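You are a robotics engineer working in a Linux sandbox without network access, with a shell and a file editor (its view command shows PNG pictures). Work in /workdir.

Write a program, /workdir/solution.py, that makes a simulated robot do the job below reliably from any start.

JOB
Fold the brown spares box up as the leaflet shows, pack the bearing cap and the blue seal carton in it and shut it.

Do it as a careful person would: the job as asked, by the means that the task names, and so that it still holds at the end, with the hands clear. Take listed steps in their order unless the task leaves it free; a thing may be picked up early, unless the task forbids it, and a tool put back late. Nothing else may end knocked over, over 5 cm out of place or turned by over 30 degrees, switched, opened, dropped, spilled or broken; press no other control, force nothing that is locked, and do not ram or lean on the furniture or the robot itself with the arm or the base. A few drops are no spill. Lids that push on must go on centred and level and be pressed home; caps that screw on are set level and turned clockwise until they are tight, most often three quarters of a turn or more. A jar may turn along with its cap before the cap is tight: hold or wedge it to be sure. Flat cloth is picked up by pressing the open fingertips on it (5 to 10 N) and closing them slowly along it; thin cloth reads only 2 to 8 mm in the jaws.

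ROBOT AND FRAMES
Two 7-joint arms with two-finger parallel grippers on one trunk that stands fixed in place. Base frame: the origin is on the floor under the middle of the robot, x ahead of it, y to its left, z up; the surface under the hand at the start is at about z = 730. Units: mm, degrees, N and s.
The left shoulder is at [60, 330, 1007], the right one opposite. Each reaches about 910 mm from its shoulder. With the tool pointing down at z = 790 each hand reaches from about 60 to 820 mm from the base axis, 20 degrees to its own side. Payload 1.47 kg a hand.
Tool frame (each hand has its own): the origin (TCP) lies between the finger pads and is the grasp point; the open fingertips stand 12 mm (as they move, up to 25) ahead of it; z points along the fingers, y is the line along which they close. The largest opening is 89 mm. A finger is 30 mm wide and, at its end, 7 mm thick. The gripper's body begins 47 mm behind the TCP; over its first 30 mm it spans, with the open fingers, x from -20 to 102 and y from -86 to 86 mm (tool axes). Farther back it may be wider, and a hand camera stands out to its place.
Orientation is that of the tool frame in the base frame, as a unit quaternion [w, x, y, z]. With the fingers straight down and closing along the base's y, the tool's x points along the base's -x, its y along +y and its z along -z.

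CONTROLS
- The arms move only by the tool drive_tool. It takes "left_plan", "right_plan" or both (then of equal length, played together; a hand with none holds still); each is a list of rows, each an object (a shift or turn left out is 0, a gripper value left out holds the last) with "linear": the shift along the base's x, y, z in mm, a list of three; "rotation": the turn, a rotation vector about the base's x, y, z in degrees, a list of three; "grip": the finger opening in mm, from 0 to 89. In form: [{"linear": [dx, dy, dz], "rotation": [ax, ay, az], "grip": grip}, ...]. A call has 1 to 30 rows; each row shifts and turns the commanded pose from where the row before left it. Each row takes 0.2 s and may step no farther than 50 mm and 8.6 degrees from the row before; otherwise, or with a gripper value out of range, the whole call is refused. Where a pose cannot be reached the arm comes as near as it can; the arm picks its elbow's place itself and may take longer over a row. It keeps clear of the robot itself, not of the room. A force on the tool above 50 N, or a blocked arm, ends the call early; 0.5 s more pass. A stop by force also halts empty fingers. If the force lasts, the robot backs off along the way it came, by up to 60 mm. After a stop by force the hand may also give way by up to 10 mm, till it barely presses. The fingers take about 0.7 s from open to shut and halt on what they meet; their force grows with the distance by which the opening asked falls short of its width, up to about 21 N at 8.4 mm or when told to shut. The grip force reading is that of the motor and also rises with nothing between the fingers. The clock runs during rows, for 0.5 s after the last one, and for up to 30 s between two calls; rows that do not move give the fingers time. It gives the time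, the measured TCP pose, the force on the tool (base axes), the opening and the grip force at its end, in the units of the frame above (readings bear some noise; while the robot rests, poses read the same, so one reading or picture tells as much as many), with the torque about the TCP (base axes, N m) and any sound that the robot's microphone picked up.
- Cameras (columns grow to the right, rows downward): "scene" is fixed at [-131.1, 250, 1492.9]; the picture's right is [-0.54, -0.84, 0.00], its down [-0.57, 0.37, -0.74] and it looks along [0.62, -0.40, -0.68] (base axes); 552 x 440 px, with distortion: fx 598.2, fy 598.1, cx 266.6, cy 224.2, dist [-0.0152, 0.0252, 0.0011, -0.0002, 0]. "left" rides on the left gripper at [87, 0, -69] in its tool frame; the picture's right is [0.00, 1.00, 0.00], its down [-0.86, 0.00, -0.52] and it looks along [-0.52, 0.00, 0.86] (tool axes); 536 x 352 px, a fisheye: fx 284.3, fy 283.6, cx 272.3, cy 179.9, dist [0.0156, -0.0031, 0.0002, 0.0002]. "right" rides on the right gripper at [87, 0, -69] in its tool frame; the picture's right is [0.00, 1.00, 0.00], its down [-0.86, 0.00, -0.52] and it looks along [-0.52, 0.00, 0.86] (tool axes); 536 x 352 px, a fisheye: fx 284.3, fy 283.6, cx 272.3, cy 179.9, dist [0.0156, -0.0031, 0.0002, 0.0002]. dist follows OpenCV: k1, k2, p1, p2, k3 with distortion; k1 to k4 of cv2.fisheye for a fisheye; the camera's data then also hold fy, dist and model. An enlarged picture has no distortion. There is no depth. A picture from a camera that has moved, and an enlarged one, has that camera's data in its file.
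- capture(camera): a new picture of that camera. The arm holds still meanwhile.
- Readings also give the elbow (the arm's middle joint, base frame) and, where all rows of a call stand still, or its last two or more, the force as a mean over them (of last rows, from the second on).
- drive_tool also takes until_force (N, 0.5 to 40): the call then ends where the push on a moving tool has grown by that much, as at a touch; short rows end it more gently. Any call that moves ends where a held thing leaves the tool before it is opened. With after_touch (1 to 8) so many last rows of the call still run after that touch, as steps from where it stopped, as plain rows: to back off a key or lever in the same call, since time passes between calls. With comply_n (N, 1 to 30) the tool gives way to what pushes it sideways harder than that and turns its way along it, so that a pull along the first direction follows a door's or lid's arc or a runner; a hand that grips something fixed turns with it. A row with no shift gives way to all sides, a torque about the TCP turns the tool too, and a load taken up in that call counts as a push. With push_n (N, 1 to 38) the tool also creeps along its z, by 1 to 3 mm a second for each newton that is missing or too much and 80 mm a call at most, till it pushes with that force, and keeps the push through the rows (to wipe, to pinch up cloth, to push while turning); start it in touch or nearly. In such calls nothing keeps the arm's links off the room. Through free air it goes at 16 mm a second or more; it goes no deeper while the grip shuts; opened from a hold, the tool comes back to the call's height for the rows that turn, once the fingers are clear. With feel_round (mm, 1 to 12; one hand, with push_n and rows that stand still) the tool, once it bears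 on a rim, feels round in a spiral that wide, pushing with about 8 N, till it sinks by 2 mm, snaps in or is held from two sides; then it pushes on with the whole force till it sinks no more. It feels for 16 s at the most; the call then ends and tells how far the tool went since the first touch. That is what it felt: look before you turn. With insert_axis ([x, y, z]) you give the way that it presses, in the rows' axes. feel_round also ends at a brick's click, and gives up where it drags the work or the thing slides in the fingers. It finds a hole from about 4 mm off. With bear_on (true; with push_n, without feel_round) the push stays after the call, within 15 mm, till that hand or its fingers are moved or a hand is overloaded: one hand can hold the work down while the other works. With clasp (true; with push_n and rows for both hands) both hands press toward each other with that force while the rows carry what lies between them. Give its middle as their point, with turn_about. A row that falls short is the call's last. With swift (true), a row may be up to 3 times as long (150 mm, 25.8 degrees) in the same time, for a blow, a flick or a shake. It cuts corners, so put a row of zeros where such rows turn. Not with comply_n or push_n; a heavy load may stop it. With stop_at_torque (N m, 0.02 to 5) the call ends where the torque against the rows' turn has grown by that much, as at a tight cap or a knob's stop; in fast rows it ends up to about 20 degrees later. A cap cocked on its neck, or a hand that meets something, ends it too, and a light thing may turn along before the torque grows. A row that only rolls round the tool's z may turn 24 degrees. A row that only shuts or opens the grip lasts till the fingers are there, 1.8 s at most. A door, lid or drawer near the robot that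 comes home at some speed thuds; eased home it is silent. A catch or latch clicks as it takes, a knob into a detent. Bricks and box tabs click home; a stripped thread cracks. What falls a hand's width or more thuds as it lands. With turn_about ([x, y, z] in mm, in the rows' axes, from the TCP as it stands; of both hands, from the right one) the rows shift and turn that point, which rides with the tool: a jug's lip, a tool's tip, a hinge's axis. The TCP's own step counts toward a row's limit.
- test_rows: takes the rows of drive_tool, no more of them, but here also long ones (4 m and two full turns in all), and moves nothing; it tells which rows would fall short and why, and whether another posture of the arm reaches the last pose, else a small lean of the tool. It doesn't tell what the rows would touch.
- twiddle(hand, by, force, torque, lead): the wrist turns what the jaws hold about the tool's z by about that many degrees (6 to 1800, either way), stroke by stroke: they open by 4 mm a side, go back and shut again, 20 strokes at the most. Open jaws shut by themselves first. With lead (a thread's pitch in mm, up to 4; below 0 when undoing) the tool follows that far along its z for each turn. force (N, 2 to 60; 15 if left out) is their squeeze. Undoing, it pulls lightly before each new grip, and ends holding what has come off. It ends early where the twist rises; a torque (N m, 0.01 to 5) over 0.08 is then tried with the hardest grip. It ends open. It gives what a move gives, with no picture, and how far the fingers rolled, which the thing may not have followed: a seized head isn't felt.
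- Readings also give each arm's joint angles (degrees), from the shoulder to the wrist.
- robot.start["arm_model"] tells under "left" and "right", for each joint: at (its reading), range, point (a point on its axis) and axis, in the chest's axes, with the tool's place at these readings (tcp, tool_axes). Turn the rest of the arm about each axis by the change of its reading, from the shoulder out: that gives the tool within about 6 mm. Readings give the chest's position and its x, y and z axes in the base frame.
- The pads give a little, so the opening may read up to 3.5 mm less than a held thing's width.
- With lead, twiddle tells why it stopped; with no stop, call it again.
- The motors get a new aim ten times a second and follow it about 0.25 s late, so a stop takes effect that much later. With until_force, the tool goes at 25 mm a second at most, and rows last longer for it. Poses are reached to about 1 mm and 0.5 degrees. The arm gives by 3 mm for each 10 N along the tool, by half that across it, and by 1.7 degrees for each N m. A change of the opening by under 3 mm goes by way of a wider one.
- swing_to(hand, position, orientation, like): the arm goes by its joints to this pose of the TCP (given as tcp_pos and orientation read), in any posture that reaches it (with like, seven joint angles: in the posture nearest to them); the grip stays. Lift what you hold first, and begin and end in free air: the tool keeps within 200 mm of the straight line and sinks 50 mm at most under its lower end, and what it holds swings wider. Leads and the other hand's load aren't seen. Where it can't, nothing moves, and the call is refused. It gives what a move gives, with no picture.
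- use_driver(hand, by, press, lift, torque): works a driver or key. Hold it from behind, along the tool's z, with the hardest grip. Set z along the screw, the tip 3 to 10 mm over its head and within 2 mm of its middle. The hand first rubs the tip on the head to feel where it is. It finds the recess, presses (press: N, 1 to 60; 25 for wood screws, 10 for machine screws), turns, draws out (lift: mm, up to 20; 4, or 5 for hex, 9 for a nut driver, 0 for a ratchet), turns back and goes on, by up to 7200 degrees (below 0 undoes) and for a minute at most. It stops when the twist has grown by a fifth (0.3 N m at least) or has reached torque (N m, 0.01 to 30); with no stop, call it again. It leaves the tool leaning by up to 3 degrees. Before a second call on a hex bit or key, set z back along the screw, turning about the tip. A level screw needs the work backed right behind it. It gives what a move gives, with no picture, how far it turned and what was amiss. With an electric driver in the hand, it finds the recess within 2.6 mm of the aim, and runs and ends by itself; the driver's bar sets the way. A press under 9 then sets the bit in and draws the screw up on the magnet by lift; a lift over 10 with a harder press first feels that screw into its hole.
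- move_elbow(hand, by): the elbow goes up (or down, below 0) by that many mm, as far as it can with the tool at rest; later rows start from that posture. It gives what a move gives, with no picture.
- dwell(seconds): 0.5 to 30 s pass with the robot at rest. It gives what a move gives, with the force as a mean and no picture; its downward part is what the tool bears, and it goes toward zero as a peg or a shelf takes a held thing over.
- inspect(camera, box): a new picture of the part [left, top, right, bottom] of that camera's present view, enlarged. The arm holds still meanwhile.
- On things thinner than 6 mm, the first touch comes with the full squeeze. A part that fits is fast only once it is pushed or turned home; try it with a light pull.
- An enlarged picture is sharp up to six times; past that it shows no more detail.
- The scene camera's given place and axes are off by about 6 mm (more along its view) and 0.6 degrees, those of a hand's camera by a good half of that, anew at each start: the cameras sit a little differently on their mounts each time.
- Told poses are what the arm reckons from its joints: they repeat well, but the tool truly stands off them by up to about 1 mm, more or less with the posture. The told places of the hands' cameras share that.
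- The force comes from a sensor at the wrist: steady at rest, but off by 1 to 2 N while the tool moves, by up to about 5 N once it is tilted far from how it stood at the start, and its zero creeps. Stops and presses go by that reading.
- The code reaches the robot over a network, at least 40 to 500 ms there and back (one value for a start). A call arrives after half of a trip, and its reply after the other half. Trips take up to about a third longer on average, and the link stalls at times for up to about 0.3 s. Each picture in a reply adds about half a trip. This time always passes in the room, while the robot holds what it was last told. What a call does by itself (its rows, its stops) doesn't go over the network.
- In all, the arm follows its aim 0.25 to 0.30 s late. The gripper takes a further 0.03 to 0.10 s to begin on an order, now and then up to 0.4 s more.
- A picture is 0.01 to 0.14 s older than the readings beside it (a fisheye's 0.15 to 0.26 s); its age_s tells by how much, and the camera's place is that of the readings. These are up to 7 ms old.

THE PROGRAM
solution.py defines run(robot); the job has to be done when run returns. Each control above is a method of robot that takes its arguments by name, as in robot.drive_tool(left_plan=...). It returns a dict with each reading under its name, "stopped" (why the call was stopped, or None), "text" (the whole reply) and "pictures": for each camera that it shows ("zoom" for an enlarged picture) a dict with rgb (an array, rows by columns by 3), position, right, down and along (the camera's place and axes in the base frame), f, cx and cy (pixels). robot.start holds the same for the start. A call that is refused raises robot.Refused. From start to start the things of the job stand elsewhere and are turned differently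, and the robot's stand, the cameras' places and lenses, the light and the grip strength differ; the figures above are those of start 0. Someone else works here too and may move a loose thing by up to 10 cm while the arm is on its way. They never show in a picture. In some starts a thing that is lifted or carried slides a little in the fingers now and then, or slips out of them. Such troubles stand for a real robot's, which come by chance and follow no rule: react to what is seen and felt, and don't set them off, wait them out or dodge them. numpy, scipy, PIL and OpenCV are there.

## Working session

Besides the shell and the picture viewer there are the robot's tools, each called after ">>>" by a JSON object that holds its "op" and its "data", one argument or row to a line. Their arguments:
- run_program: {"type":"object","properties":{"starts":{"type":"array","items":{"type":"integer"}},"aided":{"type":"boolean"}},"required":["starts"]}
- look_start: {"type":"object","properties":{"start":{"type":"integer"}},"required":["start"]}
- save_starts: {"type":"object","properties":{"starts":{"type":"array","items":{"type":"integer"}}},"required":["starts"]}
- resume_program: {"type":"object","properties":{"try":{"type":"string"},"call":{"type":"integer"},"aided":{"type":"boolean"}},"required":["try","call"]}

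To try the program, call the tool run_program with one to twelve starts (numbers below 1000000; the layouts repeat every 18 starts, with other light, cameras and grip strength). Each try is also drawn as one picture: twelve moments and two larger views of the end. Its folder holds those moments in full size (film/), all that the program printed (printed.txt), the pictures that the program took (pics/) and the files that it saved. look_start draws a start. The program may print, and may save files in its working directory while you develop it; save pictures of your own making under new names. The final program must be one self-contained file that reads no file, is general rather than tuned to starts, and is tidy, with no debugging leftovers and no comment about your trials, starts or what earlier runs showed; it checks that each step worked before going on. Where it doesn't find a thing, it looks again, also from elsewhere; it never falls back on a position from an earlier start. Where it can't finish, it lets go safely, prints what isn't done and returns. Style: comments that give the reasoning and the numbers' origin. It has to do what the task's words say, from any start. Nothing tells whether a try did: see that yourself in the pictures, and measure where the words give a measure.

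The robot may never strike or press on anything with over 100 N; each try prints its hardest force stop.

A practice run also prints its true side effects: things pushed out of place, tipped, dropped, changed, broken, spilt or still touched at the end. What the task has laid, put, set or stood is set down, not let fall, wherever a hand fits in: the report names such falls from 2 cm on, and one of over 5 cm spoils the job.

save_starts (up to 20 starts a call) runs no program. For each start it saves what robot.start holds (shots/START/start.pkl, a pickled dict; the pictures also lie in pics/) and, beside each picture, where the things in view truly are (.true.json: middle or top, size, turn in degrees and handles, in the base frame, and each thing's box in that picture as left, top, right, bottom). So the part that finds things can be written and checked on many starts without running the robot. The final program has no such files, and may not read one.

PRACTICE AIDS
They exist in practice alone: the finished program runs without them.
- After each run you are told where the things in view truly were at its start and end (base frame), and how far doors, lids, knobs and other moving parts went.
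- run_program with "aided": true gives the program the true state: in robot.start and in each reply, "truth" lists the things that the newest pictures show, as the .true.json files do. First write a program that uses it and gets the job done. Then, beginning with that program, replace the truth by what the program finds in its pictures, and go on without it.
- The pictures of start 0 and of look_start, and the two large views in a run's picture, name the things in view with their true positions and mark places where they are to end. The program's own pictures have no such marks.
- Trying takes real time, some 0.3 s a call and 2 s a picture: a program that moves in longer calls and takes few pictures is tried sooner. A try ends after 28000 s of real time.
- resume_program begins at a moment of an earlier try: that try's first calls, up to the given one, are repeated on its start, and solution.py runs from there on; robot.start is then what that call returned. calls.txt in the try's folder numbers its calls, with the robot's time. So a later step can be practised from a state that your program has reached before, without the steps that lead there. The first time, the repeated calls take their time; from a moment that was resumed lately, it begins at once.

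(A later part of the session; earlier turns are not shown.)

```bash
cd /workdir && cut -c1-230 runs/041_start13/log.txt | sed -n '/===== .*flap/,$p' | head -150
```

```text
===== ('make_ready', 'flap', -4) call 137 [ 506.2 -160.6 8.8]
138 267s let_go.rise r [ -4.5 -28.9 15.3] F [ 0.4 0.7 -0.1] g0.0 o [0 0 0] | Ls=89 Rs=90 LF=90 RF=90 LB=87 RB=85 fw=90 wt=79 iw=100 | [3.5 1.3 0.1]
139 268s let_go.rise r [ -3.5 -29.2 110.7] F [ 0.8 0.7 -0.4] g0.0 o [0 0 0] | Ls=89 Rs=90 LF=90 RF=90 LB=87 RB=85 fw=90 wt=79 iw=100 | [3.4 1.3 0.1]
140 270s stand_by.rise l [ -0.1 80.4 130. ] F [-0.4 0.3 0.3] g26.4 o [ 0 1 -1] | Ls=89 Rs=90 LF=90 RF=90 LB=87 RB=85 fw=90 wt=79 iw=100 | [3.4 1.3 0.1]
141 272s stand_by.hover l [ -3.1 261.3 230.4] F [0.1 0.5 0.6] g0.0 o [1 1 0] | Ls=89 Rs=90 LF=90 RF=90 LB=87 RB=85 fw=90 wt=79 iw=100 | [3.4 1.3 0.1] [ 24 -1 6 116 0 66 109]
142 274s locate.hover r [ 1.3 -150.6 151. ] F [-0.1 -0.3 -0.2] g0.0 o [0 0 0] | Ls=89 Rs=90 LF=90 RF=90 LB=87 RB=85 fw=90 wt=79 iw=100 | [3.4 1.3 0.2] [-68 14 74 122 -16 55 86]
fit [ 0.2 -0.7 -0.1] [9. 9.]
located [ 503. -162.4 8.7] err [0. 0. 0.]
145 278s make_ready.slide_box r [103.8 -20.5 21.3] F [-0.2 -0.1 0.3] g44.0 o [0 0 0] | Ls=89 Rs=90 LF=90 RF=90 LB=87 RB=85 fw=90 wt=79 iw=100 | [-0. 0. -0.]
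146 279s slide_box.grip r [103.5 -20.6 19.8] F [-0.1 -0.3 0.1] g2.7 o [0 0 0] | Ls=90 Rs=90 LF=90 RF=90 LB=87 RB=85 fw=90 wt=79 iw=100 | [-2.3 -0.2 0. ]
147 281s make_ready.slide_box r [103.9 11.6 20.1] F [-0.2 -0.3 0.2] g2.7 o [0 0 0] | Ls=90 Rs=90 LF=90 RF=90 LB=87 RB=85 fw=90 wt=80 iw=99 | [ -2.6 -31.5 -0.4]
148 283s slide_box.grip r [103.7 -21.2 21.3] F [ 0.2 -0.3 0.1] g44.0 o [0 0 0] | Ls=90 Rs=90 LF=90 RF=90 LB=87 RB=85 fw=90 wt=80 iw=99 | [-2.3 0.6 -0. ]
149 284s slide_box.rise r [103.4 -21.1 112.4] F [-0. -0.1 0.1] g44.0 o [0 0 0] | Ls=90 Rs=90 LF=90 RF=90 LB=87 RB=85 fw=90 wt=80 iw=99 | [-2.3 0.6 -0. ]
150 285s stand_by.rise r [103.5 -21.5 130.6] F [-0. -0.1 0.5] g44.0 o [0 0 0] | Ls=90 Rs=90 LF=90 RF=90 LB=87 RB=85 fw=90 wt=80 iw=99 | [-2.3 0.6 -0. ]
151 288s stand_by.hover r [ 2. -340.1 231.7] F [-0. -0.3 0.3] g0.0 o [0 0 0] | Ls=90 Rs=90 LF=90 RF=90 LB=87 RB=85 fw=90 wt=80 iw=99 | [-2.3 0.7 -0. ] [-79 18 71 105 -18 70 59]
152 292s hold.hover l [ 0.4 -163.4 116.7] F [-0.3 0.2 1. ] g0.0 o [0 0 0] | Ls=90 Rs=90 LF=90 RF=90 LB=87 RB=85 fw=90 wt=80 iw=99 | [-2.3 0.7 -0. ] [ 44 53 10 62 6 44 141]
153 294s make_ready.hold l [ 0.4 -164. 17. ] F [-0.3 0.7 1. ] g0.0 o [0 0 0] | Ls=90 Rs=90 LF=90 RF=90 LB=87 RB=85 fw=90 wt=80 iw=99 | [-2.3 0.7 -0. ]
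154 296s bear_down.touch l [ 1. -164.1 8.3] F [-0.2 0.5 1.4] g0.0 o [0 0 0] | Ls=90 Rs=90 LF=90 RF=90 LB=87 RB=85 fw=90 wt=80 iw=99 | [-2.5 0.9 -0.1] T
155 298s hold.bear_down l [ 3.4 -168.3 7.7] F [-5.8 9. 27.2] g0.0 o [0 0 0] | Ls=90 Rs=90 LF=90 RF=90 LB=87 RB=85 fw=90 wt=80 iw=99 | [-4.3 4.4 -0.2]
156 300s hold.bear_down l [ 3.3 -168.1 7.9] F [-0.6 0.4 28.6] g0.0 o [0 0 0] | Ls=90 Rs=90 LF=90 RF=90 LB=87 RB=85 fw=90 wt=80 iw=99 | [-4.3 4.4 -0.2]
157 302s locate.hover r [ 0.7 -291.2 151.5] F [-0.4 0.1 0.2] g0.0 o [-1 1 29] | Ls=90 Rs=90 LF=90 RF=90 LB=87 RB=85 fw=90 wt=80 iw=99 | [-4.3 4.4 -0.2] {'heard': 'click, click'} [-73 19 67 117 -21 57 76]
fit [-0.2 -0.3 -0. ] [12. 10.]
located [ 503.2 -134.3 9.2] err [0. 0. 0.]
160 306s scoop.hover r [ 4.1 -300.7 114.2] F [-0.1 0.3 0. ] g75.1 o [ 0 1 28] | Ls=90 Rs=90 LF=90 RF=90 LB=87 RB=85 fw=90 wt=80 iw=99 | [0. 0. 0.] [-81 36 74 120 -40 52 10]
161 307s fold_panel.scoop r [ 4.7 -301. 13.2] F [ 0.2 -0. -0.2] g75.1 o [-1 1 29] | Ls=90 Rs=90 LF=90 RF=90 LB=87 RB=85 fw=90 wt=80 iw=99 | [0. 0. 0.]
162 309s scoop.touch r [ 3.3 -301.2 6.5] F [-0.1 0.3 -0.2] g75.1 o [ 0 0 28] | Ls=90 Rs=90 LF=90 RF=90 LB=87 RB=85 fw=90 wt=80 iw=99 | [0. 0. 0.] T
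163 310s fold_panel.scoop r [ 3.8 -314.5 7.2] F [ 0.1 -0.1 0.2] g75.1 o [-1 1 29] | Ls=90 Rs=90 LF=90 RF=90 LB=87 RB=85 fw=90 wt=80 iw=99 | [0. 0. 0.]
164 311s scoop.touch r [ 3.4 -315.3 3.5] F [-0.4 0.2 1.1] g75.1 o [-1 1 28] | Ls=90 Rs=90 LF=90 RF=90 LB=87 RB=85 fw=90 wt=80 iw=99 | [0. 0. 0.] T
165 313s scoop.touch r [ 3.4 -307. 4.1] F [ 0.6 -1.4 0. ] g75.1 o [-1 0 29] | Ls=90 Rs=90 LF=90 RF=90 LB=87 RB=85 fw=90 wt=80 iw=99 | [0. 0. 0.] T
166 314s fold_panel.scoop r [ 3.3 -305.9 3.6] F [ 0.3 -7.9 1.4] g76.8 o [-1 1 29] | Ls=90 Rs=90 LF=90 RF=90 LB=87 RB=85 fw=90 wt=80 iw=99 | [0. 0. 0.]
167 319s fold_panel.scoop r [ -1.3 -302. 34.7] F [ 1. -11.4 -1.1] g77.5 o [-2 4 30] | Ls=90 Rs=90 LF=90 RF=90 LB=87 RB=85 fw=90 wt=80 iw=99 lid=4 fl=14 | [ 0. -1. -0.1]
168 323s fold.fold_panel r [ 1.2 -249.5 7.3] F [-0.4 -2.8 6.2] g26.0 o [ 0 2 27] | Ls=90 Rs=90 LF=90 RF=90 LB=87 RB=85 fw=90 wt=80 iw=99 fl=172 | [ 0. -1. -0.1]
169 327s fold_panel.wait r [ 1.2 -249.5 7.3] F [-0.5 -3. 6.3] g26.0 o [-1 2 28] | Ls=90 Rs=90 LF=90 RF=90 LB=87 RB=85 fw=90 wt=80 iw=99 fl=172 | [ 0. -1. -0.1]
170 330s fold.fold_panel r [ 0.6 -298.8 35.8] F [0.8 0.2 0.1] g25.2 o [-1 3 28] | Ls=90 Rs=90 LF=90 RF=90 LB=87 RB=85 fw=90 wt=80 iw=99 fl=99 | [ 0. -1. -0.1]
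171 330s fold.fold_panel r [ 0.7 -307.3 34.9] F [ 0.4 0.3 -0.3] g25.2 o [-1 2 28] | Ls=90 Rs=90 LF=90 RF=90 LB=87 RB=85 fw=90 wt=80 iw=99 fl=92 | [ 0. -1. -0.1]
172 332s fold_panel.rise r [ 0.9 -306.8 109.9] F [0.2 0.2 0. ] g25.2 o [-1 2 28] | Ls=90 Rs=89 LF=90 RF=90 LB=87 RB=85 fw=90 wt=80 iw=99 fl=92 | [ 0. -1. -0.1]
===== ('make_ready', ('wing', 1), 18) call 172 [ 503.2 -134.3 9.2]
173 335s locate.hover r [ 0.4 -289.7 149.4] F [0.4 0. 0.2] g0.0 o [-1 2 28] | Ls=90 Rs=89 LF=90 RF=90 LB=87 RB=85 fw=90 wt=80 iw=99 fl=92 | [ 0. -1. -0.1] [-67 18 60 116 -18 56 74]
fit [ 0.2 -0.4 -0.1] [10. 3.]
located [ 503. -133.3 9.3] err [0. 0. 0.]
176 337s scoop.hover r [ 97.1 -247.2 111.7] F [-0.4 -0.4 0.5] g75.1 o [-1 1 27] | Ls=90 Rs=89 LF=90 RF=90 LB=87 RB=85 fw=90 wt=80 iw=99 fl=92 | [0. 0. 0.] [-38 38 46 94 -36 65 96]
177 339s fold_panel.scoop r [ 96.7 -246.2 11.3] F [-0.3 0.5 0.6] g75.1 o [-1 2 28] | Ls=90 Rs=89 LF=90 RF=90 LB=87 RB=85 fw=90 wt=80 iw=99 fl=92 | [0. 0. 0.]
178 340s scoop.touch r [ 96.5 -246.6 6.1] F [-0.1 -0.4 0.7] g75.1 o [-1 2 27] | Ls=90 Rs=89 LF=90 RF=90 LB=87 RB=85 fw=90 wt=80 iw=99 fl=92 | [0. 0. 0.] T
179 341s fold_panel.scoop r [ 111.4 -246.4 7.4] F [-0.4 -0.1 0.7] g75.1 o [-1 2 27] | Ls=90 Rs=89 LF=90 RF=90 LB=87 RB=85 fw=90 wt=80 iw=99 fl=92 | [0. 0. 0.]
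180 343s scoop.touch r [ 111.3 -247.3 3.1] F [-1. -0.4 1.7] g75.1 o [-1 2 27] | Ls=90 Rs=89 LF=90 RF=90 LB=87 RB=85 fw=90 wt=80 iw=99 fl=92 | [0. 0. 0.] T
181 345s scoop.touch r [ 102.9 -246.6 3.5] F [0.9 0.4 0.5] g75.7 o [-1 2 27] | Ls=90 Rs=89 LF=90 RF=90 LB=87 RB=85 fw=90 wt=80 iw=99 fl=92 | [0. 0. 0.] T
182 346s fold_panel.scoop r [ 101.2 -247.2 5.6] F [9.2 0.1 0.4] g76.8 o [-1 2 28] | Ls=90 Rs=89 LF=90 RF=90 LB=87 RB=85 fw=90 wt=80 iw=99 Lw=4 fl=92 | [ 0. -0. 0.1]
183 351s fold_panel.scoop r [ 90.4 -245.1 33.3] F [ 6.4 -2.1 -1.2] g76.3 o [-3 2 28] | Ls=90 Rs=89 LF=90 RF=90 LB=87 RB=85 fw=90 wt=80 iw=99 Lw=34 fl=92 | [-1. 0.9 1.5]
184 355s fold.fold_panel r [ 47.8 -245.4 16.8] F [0.1 0.1 4.5] g25.2 o [-3 1 28] | Ls=90 Rs=89 LF=90 RF=90 LB=87 RB=85 fw=90 wt=80 iw=99 Lw=155 fl=92 | [-1. 0.9 1.5]
185 359s fold_panel.wait r [ 47.5 -245.5 16.3] F [0. 0.3 4.2] g25.2 o [-3 1 28] | Ls=90 Rs=89 LF=90 RF=90 LB=87 RB=85 fw=90 wt=80 iw=99 Lw=156 fl=92 | [-1.3 0.9 1.5]
186 361s fold.fold_panel r [ 94.7 -245. 35.4] F [-0.1 -0.4 0.4] g25.2 o [-3 2 28] | Ls=90 Rs=89 LF=90 RF=90 LB=87 RB=85 fw=90 wt=80 iw=99 Lw=89 fl=92 | [-1.3 0.9 1.5]
187 362s fold.fold_panel r [ 103.1 -245. 35.7] F [0. 0. 0.3] g25.2 o [-3 2 28] | Ls=90 Rs=89 LF=90 RF=90 LB=87 RB=85 fw=90 wt=80 iw=99 Lw=87 fl=92 | [-1.3 0.9 1.5]
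188 363s fold_panel.rise r [ 103. -245.2 110.2] F [ 0.1 -0.1 0.3] g25.2 o [-3 2 28] | Ls=90 Rs=89 LF=90 RF=90 LB=87 RB=85 fw=90 wt=80 iw=99 Lw=87 fl=92 | [-1.3 0.9 1.5]
===== ('make_ready', ('wing', -1), 19) call 188 [ 503. -133.3 9.3]
189 365s locate.hover r [ -0.9 -290.5 149.8] F [0.1 0.2 0.4] g0.0 o [-2 2 28] | Ls=90 Rs=89 LF=90 RF=90 LB=87 RB=85 fw=90 wt=80 iw=99 Lw=87 fl=92 | [-1.3 0.9 1.5] [-64 16 57 116 -17 56 72]
fit [-1.2 -0.6 0.3] [6. 3.]
located [ 504.4 -134.1 7.8] err [0. 0. 0.]
192 368s scoop.hover r [ -97.4 -247.8 112.3] F [0.3 0.2 0.4] g75.1 o [-3 1 28] | Ls=90 Rs=89 LF=90 RF=90 LB=87 RB=85 fw=90 wt=80 iw=99 Lw=87 fl=92 | [0. 0. 0.] [-66 -17 60 147 16 39 68]
193 370s fold_panel.scoop r [ -97.2 -247.1 12.1] F [-0.1 -0.4 0.7] g75.1 o [-3 2 28] | Ls=90 Rs=89 LF=90 RF=90 LB=87 RB=85 fw=90 wt=80 iw=99 Lw=87 fl=92 | [0. 0. 0.]
194 371s scoop.touch r [ -96.9 -247.3 6.5] F [ 0.3 -0.1 0.7] g75.1 o [-3 2 28] | Ls=90 Rs=89 LF=90 RF=90 LB=87 RB=85 fw=90 wt=80 iw=99 Lw=87 fl=92 | [0. 0. 0.] T
195 372s fold_panel.scoop r [-111.8 -247.1 7. ] F [-0.3 0. 0.4] g75.1 o [-3 1 28] | Ls=90 Rs=89 LF=90 RF=90 LB=87 RB=85 fw=90 wt=80 iw=99 Lw=87 fl=92 | [0. 0. 0.]
196 374s scoop.touch r [-111.3 -246.8 3.7] F [ 0. -0.4 0.4] g75.1 o [-3 2 28] | Ls=90 Rs=89 LF=90 RF=90 LB=87 RB=85 fw=90 wt=80 iw=99 Lw=87 fl=92 | [0. 0. 0.] T
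197 375s scoop.touch r [-110.1 -246.8 3.8] F [-0.2 0. 0.4] g75.1 o [-3 2 28] | Ls=90 Rs=89 LF=90 RF=90 LB=87 RB=85 fw=90 wt=80 iw=99 Lw=87 fl=92 | [0. 0. 0.] T
198 376s fold_panel.scoop r [-110.1 -246.9 3.8] F [-0. -0.1 0.4] g75.1 o [-3 2 28] | Ls=90 Rs=89 LF=90 RF=90 LB=87 RB=85 fw=90 wt=80 iw=99 Lw=87 fl=92 | [0. 0. 0.]
199 378s scoop.touch r [-103.5 -246.9 3.8] F [-1.1 -0.8 0.2] g75.1 o [-2 1 27] | Ls=90 Rs=89 LF=90 RF=90 LB=87 RB=85 fw=90 wt=80 iw=99 Lw=87 fl=92 | [0. 0. 0.] T
200 379s fold_panel.scoop r [-102. -246.6 2.9] F [-9.9 -1.1 5.9] g77.5 o [-2 1 27] | Ls=90 Rs=89 LF=90 RF=90 LB=87 RB=85 fw=90 wt=80 iw=99 Lw=87 fl=92 | [0. 0. 0.]
201 384s fold_panel.scoop r [ -91.7 -243.1 34.4] F [-5.3 -2.1 -2.1] g76.3 o [ 1 0 26] | Ls=90 Rs=89 LF=90 RF=90 LB=87 RB=85 fw=90 wt=80 iw=99 Lw=87 Rw=32 fl=92 | [-0.1 -0.2 -1.3]
202 388s fold.fold_panel r [ -46.2 -244. 17. ] F [-0.1 0.7 4.3] g25.7 o [ 0 0 27] | Ls=90 Rs=89 LF=90 RF=90 LB=87 RB=85 fw=90 wt=80 iw=99 Lw=87 Rw=155 fl=92 | [ 0.3 -0.6 -1.6]
203 391s fold_panel.wait r [ -46.2 -244. 16.9] F [0.3 0.6 4. ] g25.7 o [ 0 1 27] | Ls=90 Rs=89 LF=90 RF=90 LB=87 RB=85 fw=90 wt=80 iw=99 Lw=87 Rw=155 fl=92 | [ 0.3 -0.6 -1.6]
204 394s fold.fold_panel r [ -95.3 -244.6 36. ] F [0.6 0.3 0.5] g25.7 o [ 0 1 27] | Ls=90 Rs=89 LF=90 RF=90 LB=87 RB=85 fw=90 wt=80 iw=99 Lw=87 Rw=89 fl=92 | [ 0.3 -0.6 -1.6]
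205 395s fold.fold_panel r [-103.5 -244.8 37. ] F [0.6 0. 0.1] g25.7 o [ 0 1 27] | Ls=90 Rs=89 LF=90 RF=90 LB=87 RB=85 fw=90 wt=80 iw=99 Lw=87 Rw=86 fl=92 | [ 0.3 -0.6 -1.6]
206 396s fold_panel.rise r [-103.3 -244.7 109.4] F [0.4 0. 0.2] g25.7 o [ 1 1 27] | Ls=90 Rs=89 LF=90 RF=90 LB=87 RB=85 fw=90 wt=80 iw=99 Lw=87 Rw=86 fl=92 | [ 0.3 -0.6 -1.6]
===== ('make_ready', 'back', 36) call 206 [ 504.4 -134.1 7.8]
207 397s let_go.rise l [ -2.6 -156.5 8.1] F [ 1.5 -1.2 7.1] g0.0 o [0 0 0] | Ls=90 Rs=89 LF=90 RF=90 LB=87 RB=85 fw=90 wt=80 iw=99 Lw=87 Rw=86 fl=92 | [ 3.7 -6.4 -1.2]
208 400s let_go.rise l [ -6. -154.3 100.9] F [-0.3 1.3 0.9] g0.0 o [0 0 0] | Ls=90 Rs=89 LF=90 RF=90 LB=87 RB=85 fw=90 wt=80 iw=99 Lw=87 Rw=86 fl=92 | [ 4.5 -7.1 -1.2]
209 400s stand_by.rise r [-103.1 -245. 129.8] F [0.4 0. 0.1] g25.7 o [0 1 1] | Ls=90 Rs=89 LF=90 RF=90 LB=87 RB=85 fw=90 wt=80 iw=99 Lw=87 Rw=86 fl=92 | [ 4.5 -7.1 -1.2]
210 403s stand_by.hover r [ -0.1 -339.9 230.2] F [ 0.3 -0.3 0. ] g0.0 o [0 1 1] | Ls=90 Rs=89 LF=90 RF=90 LB=87 RB=85 fw=90 wt=80 iw=99 Lw=87 Rw=86 fl=92 | [ 4.5 -7.1 -1.2] [-81 21 74 104 -21 71 61]
211 404s hold.rise l [ -5.8 -153.5 109.8] F [-0.1 1.1 0.9] g0.0 o [0 0 0] | Ls=90 Rs=89 LF=90 RF=90 LB=87 RB=85 fw=90 wt=80 iw=99 Lw=87 Rw=86 fl=92 | [ 4.5 -7.1 -1.2]
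212 406s hold.hover l [ -3.3 18.5 107. ] F [-0.2 1.1 0.7] g0.0 o [0 0 0] | Ls=90 Rs=89 LF=90 RF=90 LB=87 RB=85 fw=90 wt=80 iw=99 Lw=87 Rw=86 fl=92 | [ 4.6 -7. -1.2] [ 29 25 15 110 17 28 125]
213 408s make_ready.hold l [-3.3 17.7 7.9] F [-0.3 1.3 2.7] g0.0 o [0 0 0] | Ls=90 Rs=89 LF=90 RF=90 LB=87 RB=85 fw=90 wt=80 iw=99 Lw=87 Rw=86 fl=92 | [ 4.6 -7. -1.2]
214 409s bear_down.touch l [-3.3 17.7 7.8] F [-0.2 1. 1.5] g0.0 o [0 0 0] | Ls=90 Rs=89 LF=90 RF=90 LB=87 RB=85 fw=90 wt=80 iw=99 Lw=87 Rw=86 fl=92 | [ 4.6 -7. -1.2] T
215 411s hold.bear_down l [-1.9 16.3 7.5] F [-7.4 9.9 28.2] g0.0 o [0 0 0] | Ls=90 Rs=89 LF=90 RF=90 LB=87 RB=85 fw=90 wt=80 iw=99 Lw=87 Rw=86 fl=92 | [ 3.3 -5.8 -1.2]
216 413s hold.bear_down l [-1.9 16.4 7.7] F [-1.6 1.1 29.2] g0.0 o [0 0 0] | Ls=90 Rs=89 LF=90 RF=90 LB=87 RB=85 fw=90 wt=80 iw=99 Lw=87 Rw=86 fl=92 | [ 3.3 -5.8 -1.2]
217 416s locate.hover r [ 0.6 -149.6 150.7] F [0.3 0.1 0.5] g0.0 o [-2 1 29] | Ls=90 Rs=89 LF=90 RF=90 LB=87 RB=85 fw=90 wt=80 iw=98 Lw=87 Rw=86 fl=92 | [ 3.3 -5.8 -1.2] [-67 14 76 123 -16 55 90]
fit [-10.6 -0.6 -0.2] [0. 9.]
located [ 500.2 -128.8 9. ] err [0. 0. 0.]
220 420s raise_lid.hover r [ 1.1 -300.5 103.5] F [0.2 0.1 0.1] g45.6 o [-1 1 30] | Ls=90 Rs=89 LF=90 RF=90 LB=87 RB=85 fw=90 wt=80 iw=98 Lw=87 Rw=86 fl=92 | [-0. 0.1 0. ] [-77 39 74 116 -44 60 10]
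221 422s fold.raise_lid r [ 1. -300.3 17.1] F [ 0.3 -0.2 0.2] g45.6 o [-1 1 29] | Ls=90 Rs=89 LF=90 RF=90 LB=87 RB=85 fw=90 wt=80 iw=98 Lw=87 Rw=86 fl=92 | [0.1 0. 0. ]
222 423s raise_lid.grip r [ 0.8 -300.5 16. ] F [-1.9 -2.1 0.4] g2.7 o [-1 1 29] | Ls=90 Rs=89 LF=90 RF=90 LB=87 RB=85 fw=90 wt=80 iw=98 Lw=87 Rw=86 fl=90 | [0.1 0. 0. ]
223 427s fold.raise_lid r [ 0.9 -280.2 95.9] F [ 1. -2.7 1.6] g2.7 o [-1 3 30] | Ls=90 Rs=89 LF=90 RF=90 LB=87 RB=85 fw=90 wt=81 iw=98 lid=5 Lw=87 Rw=86 fl=84 | [-0.2 0.1 0. ]
224 428s raise_lid.grip r [ 0.9 -278.8 96.4] F [-0. -0.3 0.7] g44.9 o [-2 1 29] | Ls=90 Rs=89 LF=90 RF=90 LB=87 RB=85 fw=90 wt=81 iw=98 bw=8 Lw=87 Rw=86 fl=85 | [-0.2 -0. -0. ]
225 429s fold.raise_lid r [ 1. -269. 166.4] F [-0.1 -1. 0.8] g44.9 o [-2 1 29] | Ls=90 Rs=89 LF=90 RF=90 LB=87 RB=85 fw=90 wt=81 iw=98 bw=8 Lw=87 Rw=86 fl=85 | [-0.2 -0. -0. ]
226 432s fold.raise_lid r [ 0.3 -293.8 9.1] F [ 1.1 0.2 -0.1] g0.0 o [-1 2 29] | Ls=90 Rs=89 LF=90 RF=90 LB=87 RB=85 fw=90 wt=81 iw=98 bw=10 Lw=87 Rw=86 fl=87 | [-0.2 -0. -0. ]
227 437s fold.raise_lid r [ 0.5 -11.8 165.5] F [-1.3 -3. 2.4] g0.0 o [-1 3 29] | Ls=90 Rs=89 LF=90 RF=90 LB=90 RB=85 fw=90 wt=81 iw=98 bw=90 lid=35 Lw=87 Rw=86 fl=90 | [-0.2 -0. -0. ]
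228 440s fold.raise_lid r [ 0.8 -231.3 124. ] F [ 1. 0.8 -0.2] g0.0 o [-1 2 29] | Ls=90 Rs=89 LF=90 RF=90 LB=87 RB=85 fw=90 wt=81 iw=98 bw=37 lid=12 Lw=87 Rw=86 fl=90 | [-0.2 -0. -0. ]
229 441s fold.raise_lid r [ 0.8 -309.8 141.1] F [ 0.5 0.4 -0.2] g0.0 o [-1 2 29] | Ls=90 Rs=89 LF=90 RF=90 LB=87 RB=85 fw=90 wt=81 iw=98 bw=37 lid=12 Lw=87 Rw=86 fl=90 | [-0.2 -0. -0. ]
230 442s raise_lid.rise r [ 0.9 -309.6 229.3] F [ 0.7 0.7 -0.3] g0.0 o [-1 1 28] | Ls=90 Rs=89 LF=90 RF=90 LB=87 RB=85 fw=90 wt=81 iw=98 bw=37 lid=12 Lw=87 Rw=86 fl=90 | [-0.2 -0. -0. ]
===== ('pack_all', (), ()) call 230 [ 500.2 -128.8 9. ]
231 444s let_go.rise l [-4.1 18.1 8.2] F [0. 0.8 1.8] g0.0 o [1 0 0] | Ls=90 Rs=89 LF=90 RF=90 LB=87 RB=85 fw=90 wt=81 iw=98 bw=35 lid=12 Lw=87 Rw=86 fl=90 | [ 2.8 -3.9 -0.3]
232 445s let_go.rise l [ -5.1 18.5 109.2] F [-0.3 1.2 0.9] g0.0 o [1 1 0] | Ls=90 Rs=89 LF=90 RF=90 LB=87 RB=85 fw=90 wt=81 iw=98 bw=35 lid=12 Lw=87 Rw=86 fl=90 | [ 2.8 -3.9 -0.3]
233 448s stand_by.hover r [ 1.7 -339.6 230.3] F [ 0.4 0.1 -0.5] g0.0 o [0 1 1] | Ls=90 Rs=89 LF=90 RF=90 LB=87 RB=85 fw=90 wt=81 iw=98 bw=35 lid=12 Lw=87 Rw=86 fl=90 | [ 2.8 -3.9 -0.3] [-78 19 70 104 -18 70 59]
234 449s locate.hover l [ 0.2 110.1 149.9] F [-0.3 0.9 0. ] g0.0 o [0 0 0] | Ls=90 Rs=89 LF=90 RF=90 LB=87 RB=85 fw=90 wt=81 iw=98 bw=35 lid=12 Lw=87 Rw=86 fl=90 | [ 2.8 -4. -0.3] [ 35 18 5 104 -2 58 130]
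located [ 496.7 -125.4 9.3] err [0. 0. 0.]
237 454s find.hover l [158.3 243.5 215.1] F [-0.6 0.8 0.6] g88.7 o [0 0 0] | Ls=90 Rs=89 LF=90 RF=90 LB=87 RB=85 fw=90 wt=81 iw=98 bw=35 lid=12 Lw=87 Rw=86 fl=90 | [-0.2 0. -0. ] [ 20 6 1 123 -27 24 43]
item bearing cap [676.2 143.7 -41.5] err [-2.4 1.5 0.5]
240 457s pack.hover l [219.7 233.2 96.9] F [-0.7 1.1 0.3] g88.7 o [0 0 0] | Ls=90 Rs=89 LF=90 RF=90 LB=87 RB=85 fw=90 wt=81 iw=98 bw=35 lid=12 Lw=87 Rw=86 fl=90 | [-0.1 -0.2 0.3] [ 9 42 12 79 -9 60 -20]
item bearing cap [674.6 145.7 -40.6] err [-4.9 1.9 1.4]
243 461s pack_all.pack l [220.5 234.4 40.8] F [-0.3 0.9 0.5] g47.6 o [0 0 0] | Ls=90 Rs=89 LF=90 RF=90 LB=87 RB=85 fw=90 wt=81 iw=98 bw=35 lid=12 Lw=87 Rw=86 fl=90 | [-0.1 -0.2 0.3]
244 463s pack_all.pack l [220. 234.1 6.2] F [-0.1 0.7 0.3] g47.6 o [0 0 0] | Ls=90 Rs=89 LF=90 RF=90 LB=87 RB=85 fw=90 wt=81 iw=98 bw=35 lid=12 Lw=87 Rw=86 fl=90 | [-0.1 -0.2 0.3]
245 464s pack.grip l [219.8 234.2 4.1] F [-0.2 0.7 0.5] g24.0 o [0 0 0] | Ls=90 Rs=89 LF=90 RF=90 LB=87 RB=85 fw=90 wt=81 iw=98 bw=35 lid=12 Lw=87 Rw=86 fl=90 | [-0.1 -0.2 0.3]
246 466s pack_all.pack l [219.9 234.4 72.7] F [-0.4 0.8 -0.5] g24.0 o [0 0 0] | Ls=90 Rs=89 LF=90 RF=90 LB=87 RB=85 fw=90 wt=81 iw=98 bw=35 lid=12 Lw=87 Rw=86 fl=90 | [-0.1 -0.2 0.3]
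247 470s pack.hover l [-36. -9.3 71.8] F [-0.5 0.8 -0.4] g24.0 o [0 0 0] | Ls=90 Rs=89 LF=90 RF=90 LB=87 RB=85 fw=90 wt=81 iw=98 bw=35 lid=12 Lw=87 Rw=86 fl=90 | [-0.1 0. -0. ] [ 57 38 -9 88 7 55 141]
248 472s pack_all.pack l [-35.4 -9.3 32.2] F [-0.4 1.1 -0.5] g24.0 o [0 0 0] | Ls=90 Rs=89 LF=90 RF=90 LB=87 RB=85 fw=90 wt=81 iw=98 bw=35 lid=12 Lw=87 Rw=86 fl=90 | [-0.1 0. -0. ]
249 475s pack.touch l [-35.5 -9.7 7.4] F [-0.2 0.5 0.5] g24.0 o [0 0 0] | Ls=90 Rs=89 LF=90 RF=90 LB=87 RB=85 fw=90 wt=81 iw=98 bw=35 lid=12 Lw=87 Rw=86 fl=90 | [-0.1 0. -0. ] T
250 476s pack.grip l [-35.5 -9.6 8.3] F [-0.2 0.8 0.4] g39.6 o [0 0 0] | Ls=90 Rs=89 LF=90 RF=90 LB=87 RB=85 fw=90 wt=81 iw=98 bw=35 lid=12 Lw=87 Rw=86 fl=90 | [-0.1 0. -0. ]
251 478s pack.rise l [-35.2 -8.9 109.2] F [-0.5 0.8 0.4] g39.6 o [0 0 0] | Ls=90 Rs=89 LF=90 RF=90 LB=87 RB=85 fw=90 wt=81 iw=98 bw=35 lid=12 Lw=87 Rw=86 fl=90 | [-0.1 0. -0. ]
252 480s find.rise l [-35.5 -9.4 132.6] F [-0.3 1. 0.3] g39.6 o [0 0 0] | Ls=90 Rs=89 LF=90 RF=90 LB=87 RB=85 fw=90 wt=81 iw=98 bw=35 lid=12 Lw=87 Rw=86 fl=90 | [-0.1 0. -0. ]
253 483s find.hover l [-96. 0.2 215. ] F [-0.5 0.9 0.4] g88.4 o [0 0 0] | Ls=90 Rs=89 LF=90 RF=90 LB=87 RB=85 fw=90 wt=81 iw=98 bw=35 lid=12 Lw=87 Rw=86 fl=90 | [-0. 0. -0.] [ 67 12 -4 110 -37 48 85]
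item bearing cap [ 462.9 -139.7 -81. ] err [ 1.3 -0.1 0. ]
256 488s locate.hover l [ 0.8 110.4 149.6] F [-0.3 1. 0.5] g0.0 o [0 0 0] | Ls=90 Rs=89 LF=90 RF=90 LB=87 RB=85 fw=90 wt=81 iw=98 bw=35 lid=12 Lw=87 Rw=86 fl=90 | [0. 0. 0.] [ 51 18 -12 105 4 58 126]
located [ 496.7 -125.4 9.3] err [0. 0. 0.]
259 492s find.hover l [ -2.3 258.7 214.8] F [-0.8 0.6 0.8] g88.7 o [0 0 0] | Ls=90 Rs=89 LF=90 RF=90 LB=87 RB=85 fw=90 wt=81 iw=98 bw=35 lid=12 Lw=87 Rw=86 fl=90 | [-0.1 0. -0. ] [ 50 -21 -19 148 -45 32 66]
item seal carton [514.7 130.3 -47.3] err [ 1.2 -0.7 0.7]
262 496s pack.hover l [ 60. 248.2 96.3] F [-0.4 0.9 0.3] g88.7 o [0 0 0] | Ls=90 Rs=89 LF=90 RF=90 LB=87 RB=85 fw=90 wt=81 iw=98 bw=35 lid=12 Lw=87 Rw=86 fl=90 | [-0.1 0. -0. ] [ 46 16 -24 120 9 45 60]
item seal carton [511.9 127.1 42.3] err [0.6 3.6 0.3]
265 499s pack_all.pack l [ 60.3 249.1 44.7] F [-0.4 0.7 0.6] g68.9 o [0 0 0] | Ls=90 Rs=89 LF=90 RF=90 LB=87 RB=85 fw=90 wt=81 iw=98 bw=35 lid=12 Lw=87 Rw=86 fl=90 | [0. 0. 0.]
266 501s pack_all.pack l [ 60.5 248.6 10.6] F [-0.2 1.1 0.3] g68.9 o [0 0 0] | Ls=90 Rs=89 LF=90 RF=90 LB=87 RB=85 fw=90 wt=81 iw=98 bw=35 lid=12 Lw=87 Rw=86 fl=90 | [0. 0. 0.]
267 503s pack.grip l [ 60. 248.7 5.3] F [-0.4 0.8 0.5] g44.0 o [0 0 0] | Ls=90 Rs=89 LF=90 RF=90 LB=87 RB=85 fw=90 wt=81 iw=98 bw=35 lid=12 Lw=87 Rw=86 fl=90 | [0. 0. 0.]
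268 504s pack_all.pack l [ 59.9 248.6 74. ] F [-0.2 0.7 0. ] g44.0 o [0 0 0] | Ls=90 Rs=89 LF=90 RF=90 LB=87 RB=85 fw=90 wt=81 iw=98 bw=35 lid=12 Lw=87 Rw=86 fl=90 | [0. 0. 0.]
269 506s pack.hover l [30.5 -9.3 74. ] F [-0.3 1.1 0.3] g44.0 o [0 0 0] | Ls=90 Rs=89 LF=90 RF=90 LB=87 RB=85 fw=90 wt=81 iw=98 bw=35 lid=12 Lw=87 Rw=86 fl=90 | [-0.1 0. -0. ] [ 61 48 -25 74 20 63 134]
270 508s pack_all.pack l [30.6 -9.2 33.7] F [-0.4 0.9 0.1] g44.0 o [0 0 0] | Ls=90 Rs=89 LF=90 RF=90 LB=87 RB=85 fw=90 wt=81 iw=98 bw=35 lid=12 Lw=87 Rw=86 fl=90 | [-0.1 0. -0. ]
271 511s pack.touch l [31.1 -9.2 8.6] F [-0.2 0.4 0.7] g44.0 o [0 0 0] | Ls=90 Rs=89 LF=90 RF=90 LB=87 RB=85 fw=90 wt=81 iw=98 bw=35 lid=12 Lw=87 Rw=86 fl=90 | [-0.3 0.1 -0.1] T
272 512s pack.grip l [31.2 -9.1 11.3] F [-0.4 0.7 0.4] g61.2 o [0 0 0] | Ls=90 Rs=89 LF=90 RF=90 LB=87 RB=85 fw=90 wt=81 iw=98 bw=35 lid=12 Lw=87 Rw=86 fl=90 | [-0.1 0. -0. ]
273 514s pack.rise l [ 31.1 -9.3 113.8] F [-0.3 0.9 0.4] g61.2 o [0 0 0] | Ls=90 Rs=89 LF=90 RF=90 LB=87 RB=85 fw=90 wt=81 iw=98 bw=35 lid=12 Lw=87 Rw=86 fl=90 | [-0.1 0. -0. ]
274 515s find.rise l [ 30.6 -9. 134. ] F [-0.5 0.9 -0.2] g61.2 o [0 0 0] | Ls=90 Rs=89 LF=90 RF=90 LB=87 RB=85 fw=90 wt=81 iw=98 bw=35 lid=12 Lw=87 Rw=86 fl=90 | [-0.1 0. -0. ]
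275 518s find.hover l [-33.1 -0.3 214.7] F [-0.6 0.7 0.7] g88.7 o [0 0 0] | Ls=90 Rs=89 LF=90 RF=90 LB=87 RB=85 fw=90 wt=81 iw=98 bw=35 lid=12 Lw=87 Rw=86 fl=90 | [-0. 0. -0.] [ 78 17 -24 106 -28 42 74]
item seal carton [ 528.9 -129. 9.5] err [-1.2 -1.8 0.5]
===== ('shut_lid', (), ()) call 277 [ 496.7 -125.4 9.3]
278 522s locate.hover l [ -1.7 109.3 150. ] F [-0.4 0.8 0.4] g0.0 o [0 0 0] | Ls=90 Rs=89 LF=90 RF=90 LB=87 RB=85 fw=90 wt=81 iw=98 bw=35 lid=12 Lw=87 Rw=86 fl=90 | [0. 0. 0.] [ 67 20 -31 105 12 58 121]
located [ 496.7 -125.4 9.3] err [0. 0. 0.]
281 525s do_all.shut_lid l [-1. 87.9 60.9] F [-0.3 1.1 0.9] g0.0 o [-1 0 0] | Ls=90 Rs=89 LF=90 RF=90 LB=87 RB=85 fw=90 wt=81 iw=98 bw=35 lid=12 Lw=87 Rw=86 fl=90 | [-0.1 0. -0. ]
282 527s bear_down.touch l [-1.6 87.9 53. ] F [-0.2 1.1 1.3] g0.0 o [0 0 0] | Ls=90 Rs=89 LF=90 RF=90 LB=87 RB=85 fw=90 wt=81 iw=98 bw=35 lid=12 Lw=87 Rw=86 fl=90 | [-0.2 0.3 -0.1] T
283 529s shut_lid.bear_down l [-1.4 86.8 52.5] F [-4.4 3.5 12.3] g0.0 o [0 0 0] | Ls=90 Rs=89 LF=90 RF=90 LB=87 RB=85 fw=90 wt=81 iw=98 bw=35 lid=12 Lw=87 Rw=86 fl=90 | [-0.2 0.3 -0.1]
284 531s shut_lid.bear_down l [-1.3 87.8 52.5] F [-1. 1.7 12.3] g0.0 o [0 0 0] | Ls=90 Rs=89 LF=90 RF=90 LB=87 RB=85 fw=90 wt=81 iw=98 bw=35 lid=12 Lw=87 Rw=86 fl=90 | [-0.2 0.3 -0.1]
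285 534s shut_lid.hover r [ 0.8 -308.7 229.8] F [0.7 1.6 0. ] g0.0 o [-1 1 12] | Ls=90 Rs=89 LF=90 RF=90 LB=87 RB=85 fw=90 wt=81 iw=98 bw=35 lid=11 Lw=87 Rw=86 fl=90 | [-0.2 0.3 -0.1] [-83 43 84 97 -23 82 -5]
286 537s do_all.shut_lid r [ 1.1 -100. 190.9] F [ 0.7 -0.7 -0.2] g0.0 o [ 0 1 11] | Ls=90 Rs=89 LF=90 RF=90 LB=87 RB=85 fw=90 wt=81 iw=98 bw=75 lid=20 Lw=87 Rw=86 fl=90 | [-0.2 0.3 -0.1]
287 540s do_all.shut_lid r [ 1. 22.1 74.2] F [ 1. -0.4 1.7] g0.0 o [-1 3 12] | Ls=90 Rs=89 LF=90 RF=90 LB=87 RB=85 fw=90 wt=81 iw=98 bw=90 lid=79 Lw=88 Rw=88 fl=104 | [-0.2 0.3 -0.1]
288 542s shut_lid.rise l [-4.7 90. 66.5] F [-0.3 1.2 0.8] g0.0 o [0 0 1] | Ls=90 Rs=89 LF=90 RF=90 LB=87 RB=85 fw=90 wt=81 iw=98 bw=90 lid=79 Lw=88 Rw=88 fl=100 | [-0.2 0.3 -0.1]
289 543s shut_lid.rise l [ -4. 90.1 130.2] F [-0.4 1.4 0.6] g0.0 o [0 0 1] | Ls=90 Rs=89 LF=90 RF=90 LB=87 RB=85 fw=90 wt=81 iw=98 bw=90 lid=79 Lw=88 Rw=88 fl=99 | [-0.2 0.3 -0.1]
290 545s stand_by.hover l [ 0.5 230. 230.5] F [-0.7 0.8 0.4] g0.0 o [1 0 0] | Ls=90 Rs=89 LF=90 RF=90 LB=87 RB=85 fw=90 wt=81 iw=98 bw=90 lid=79 Lw=88 Rw=88 fl=99 | [-0.2 0.3 -0.1] [ 62 -3 -32 117 -2 66 111]
```

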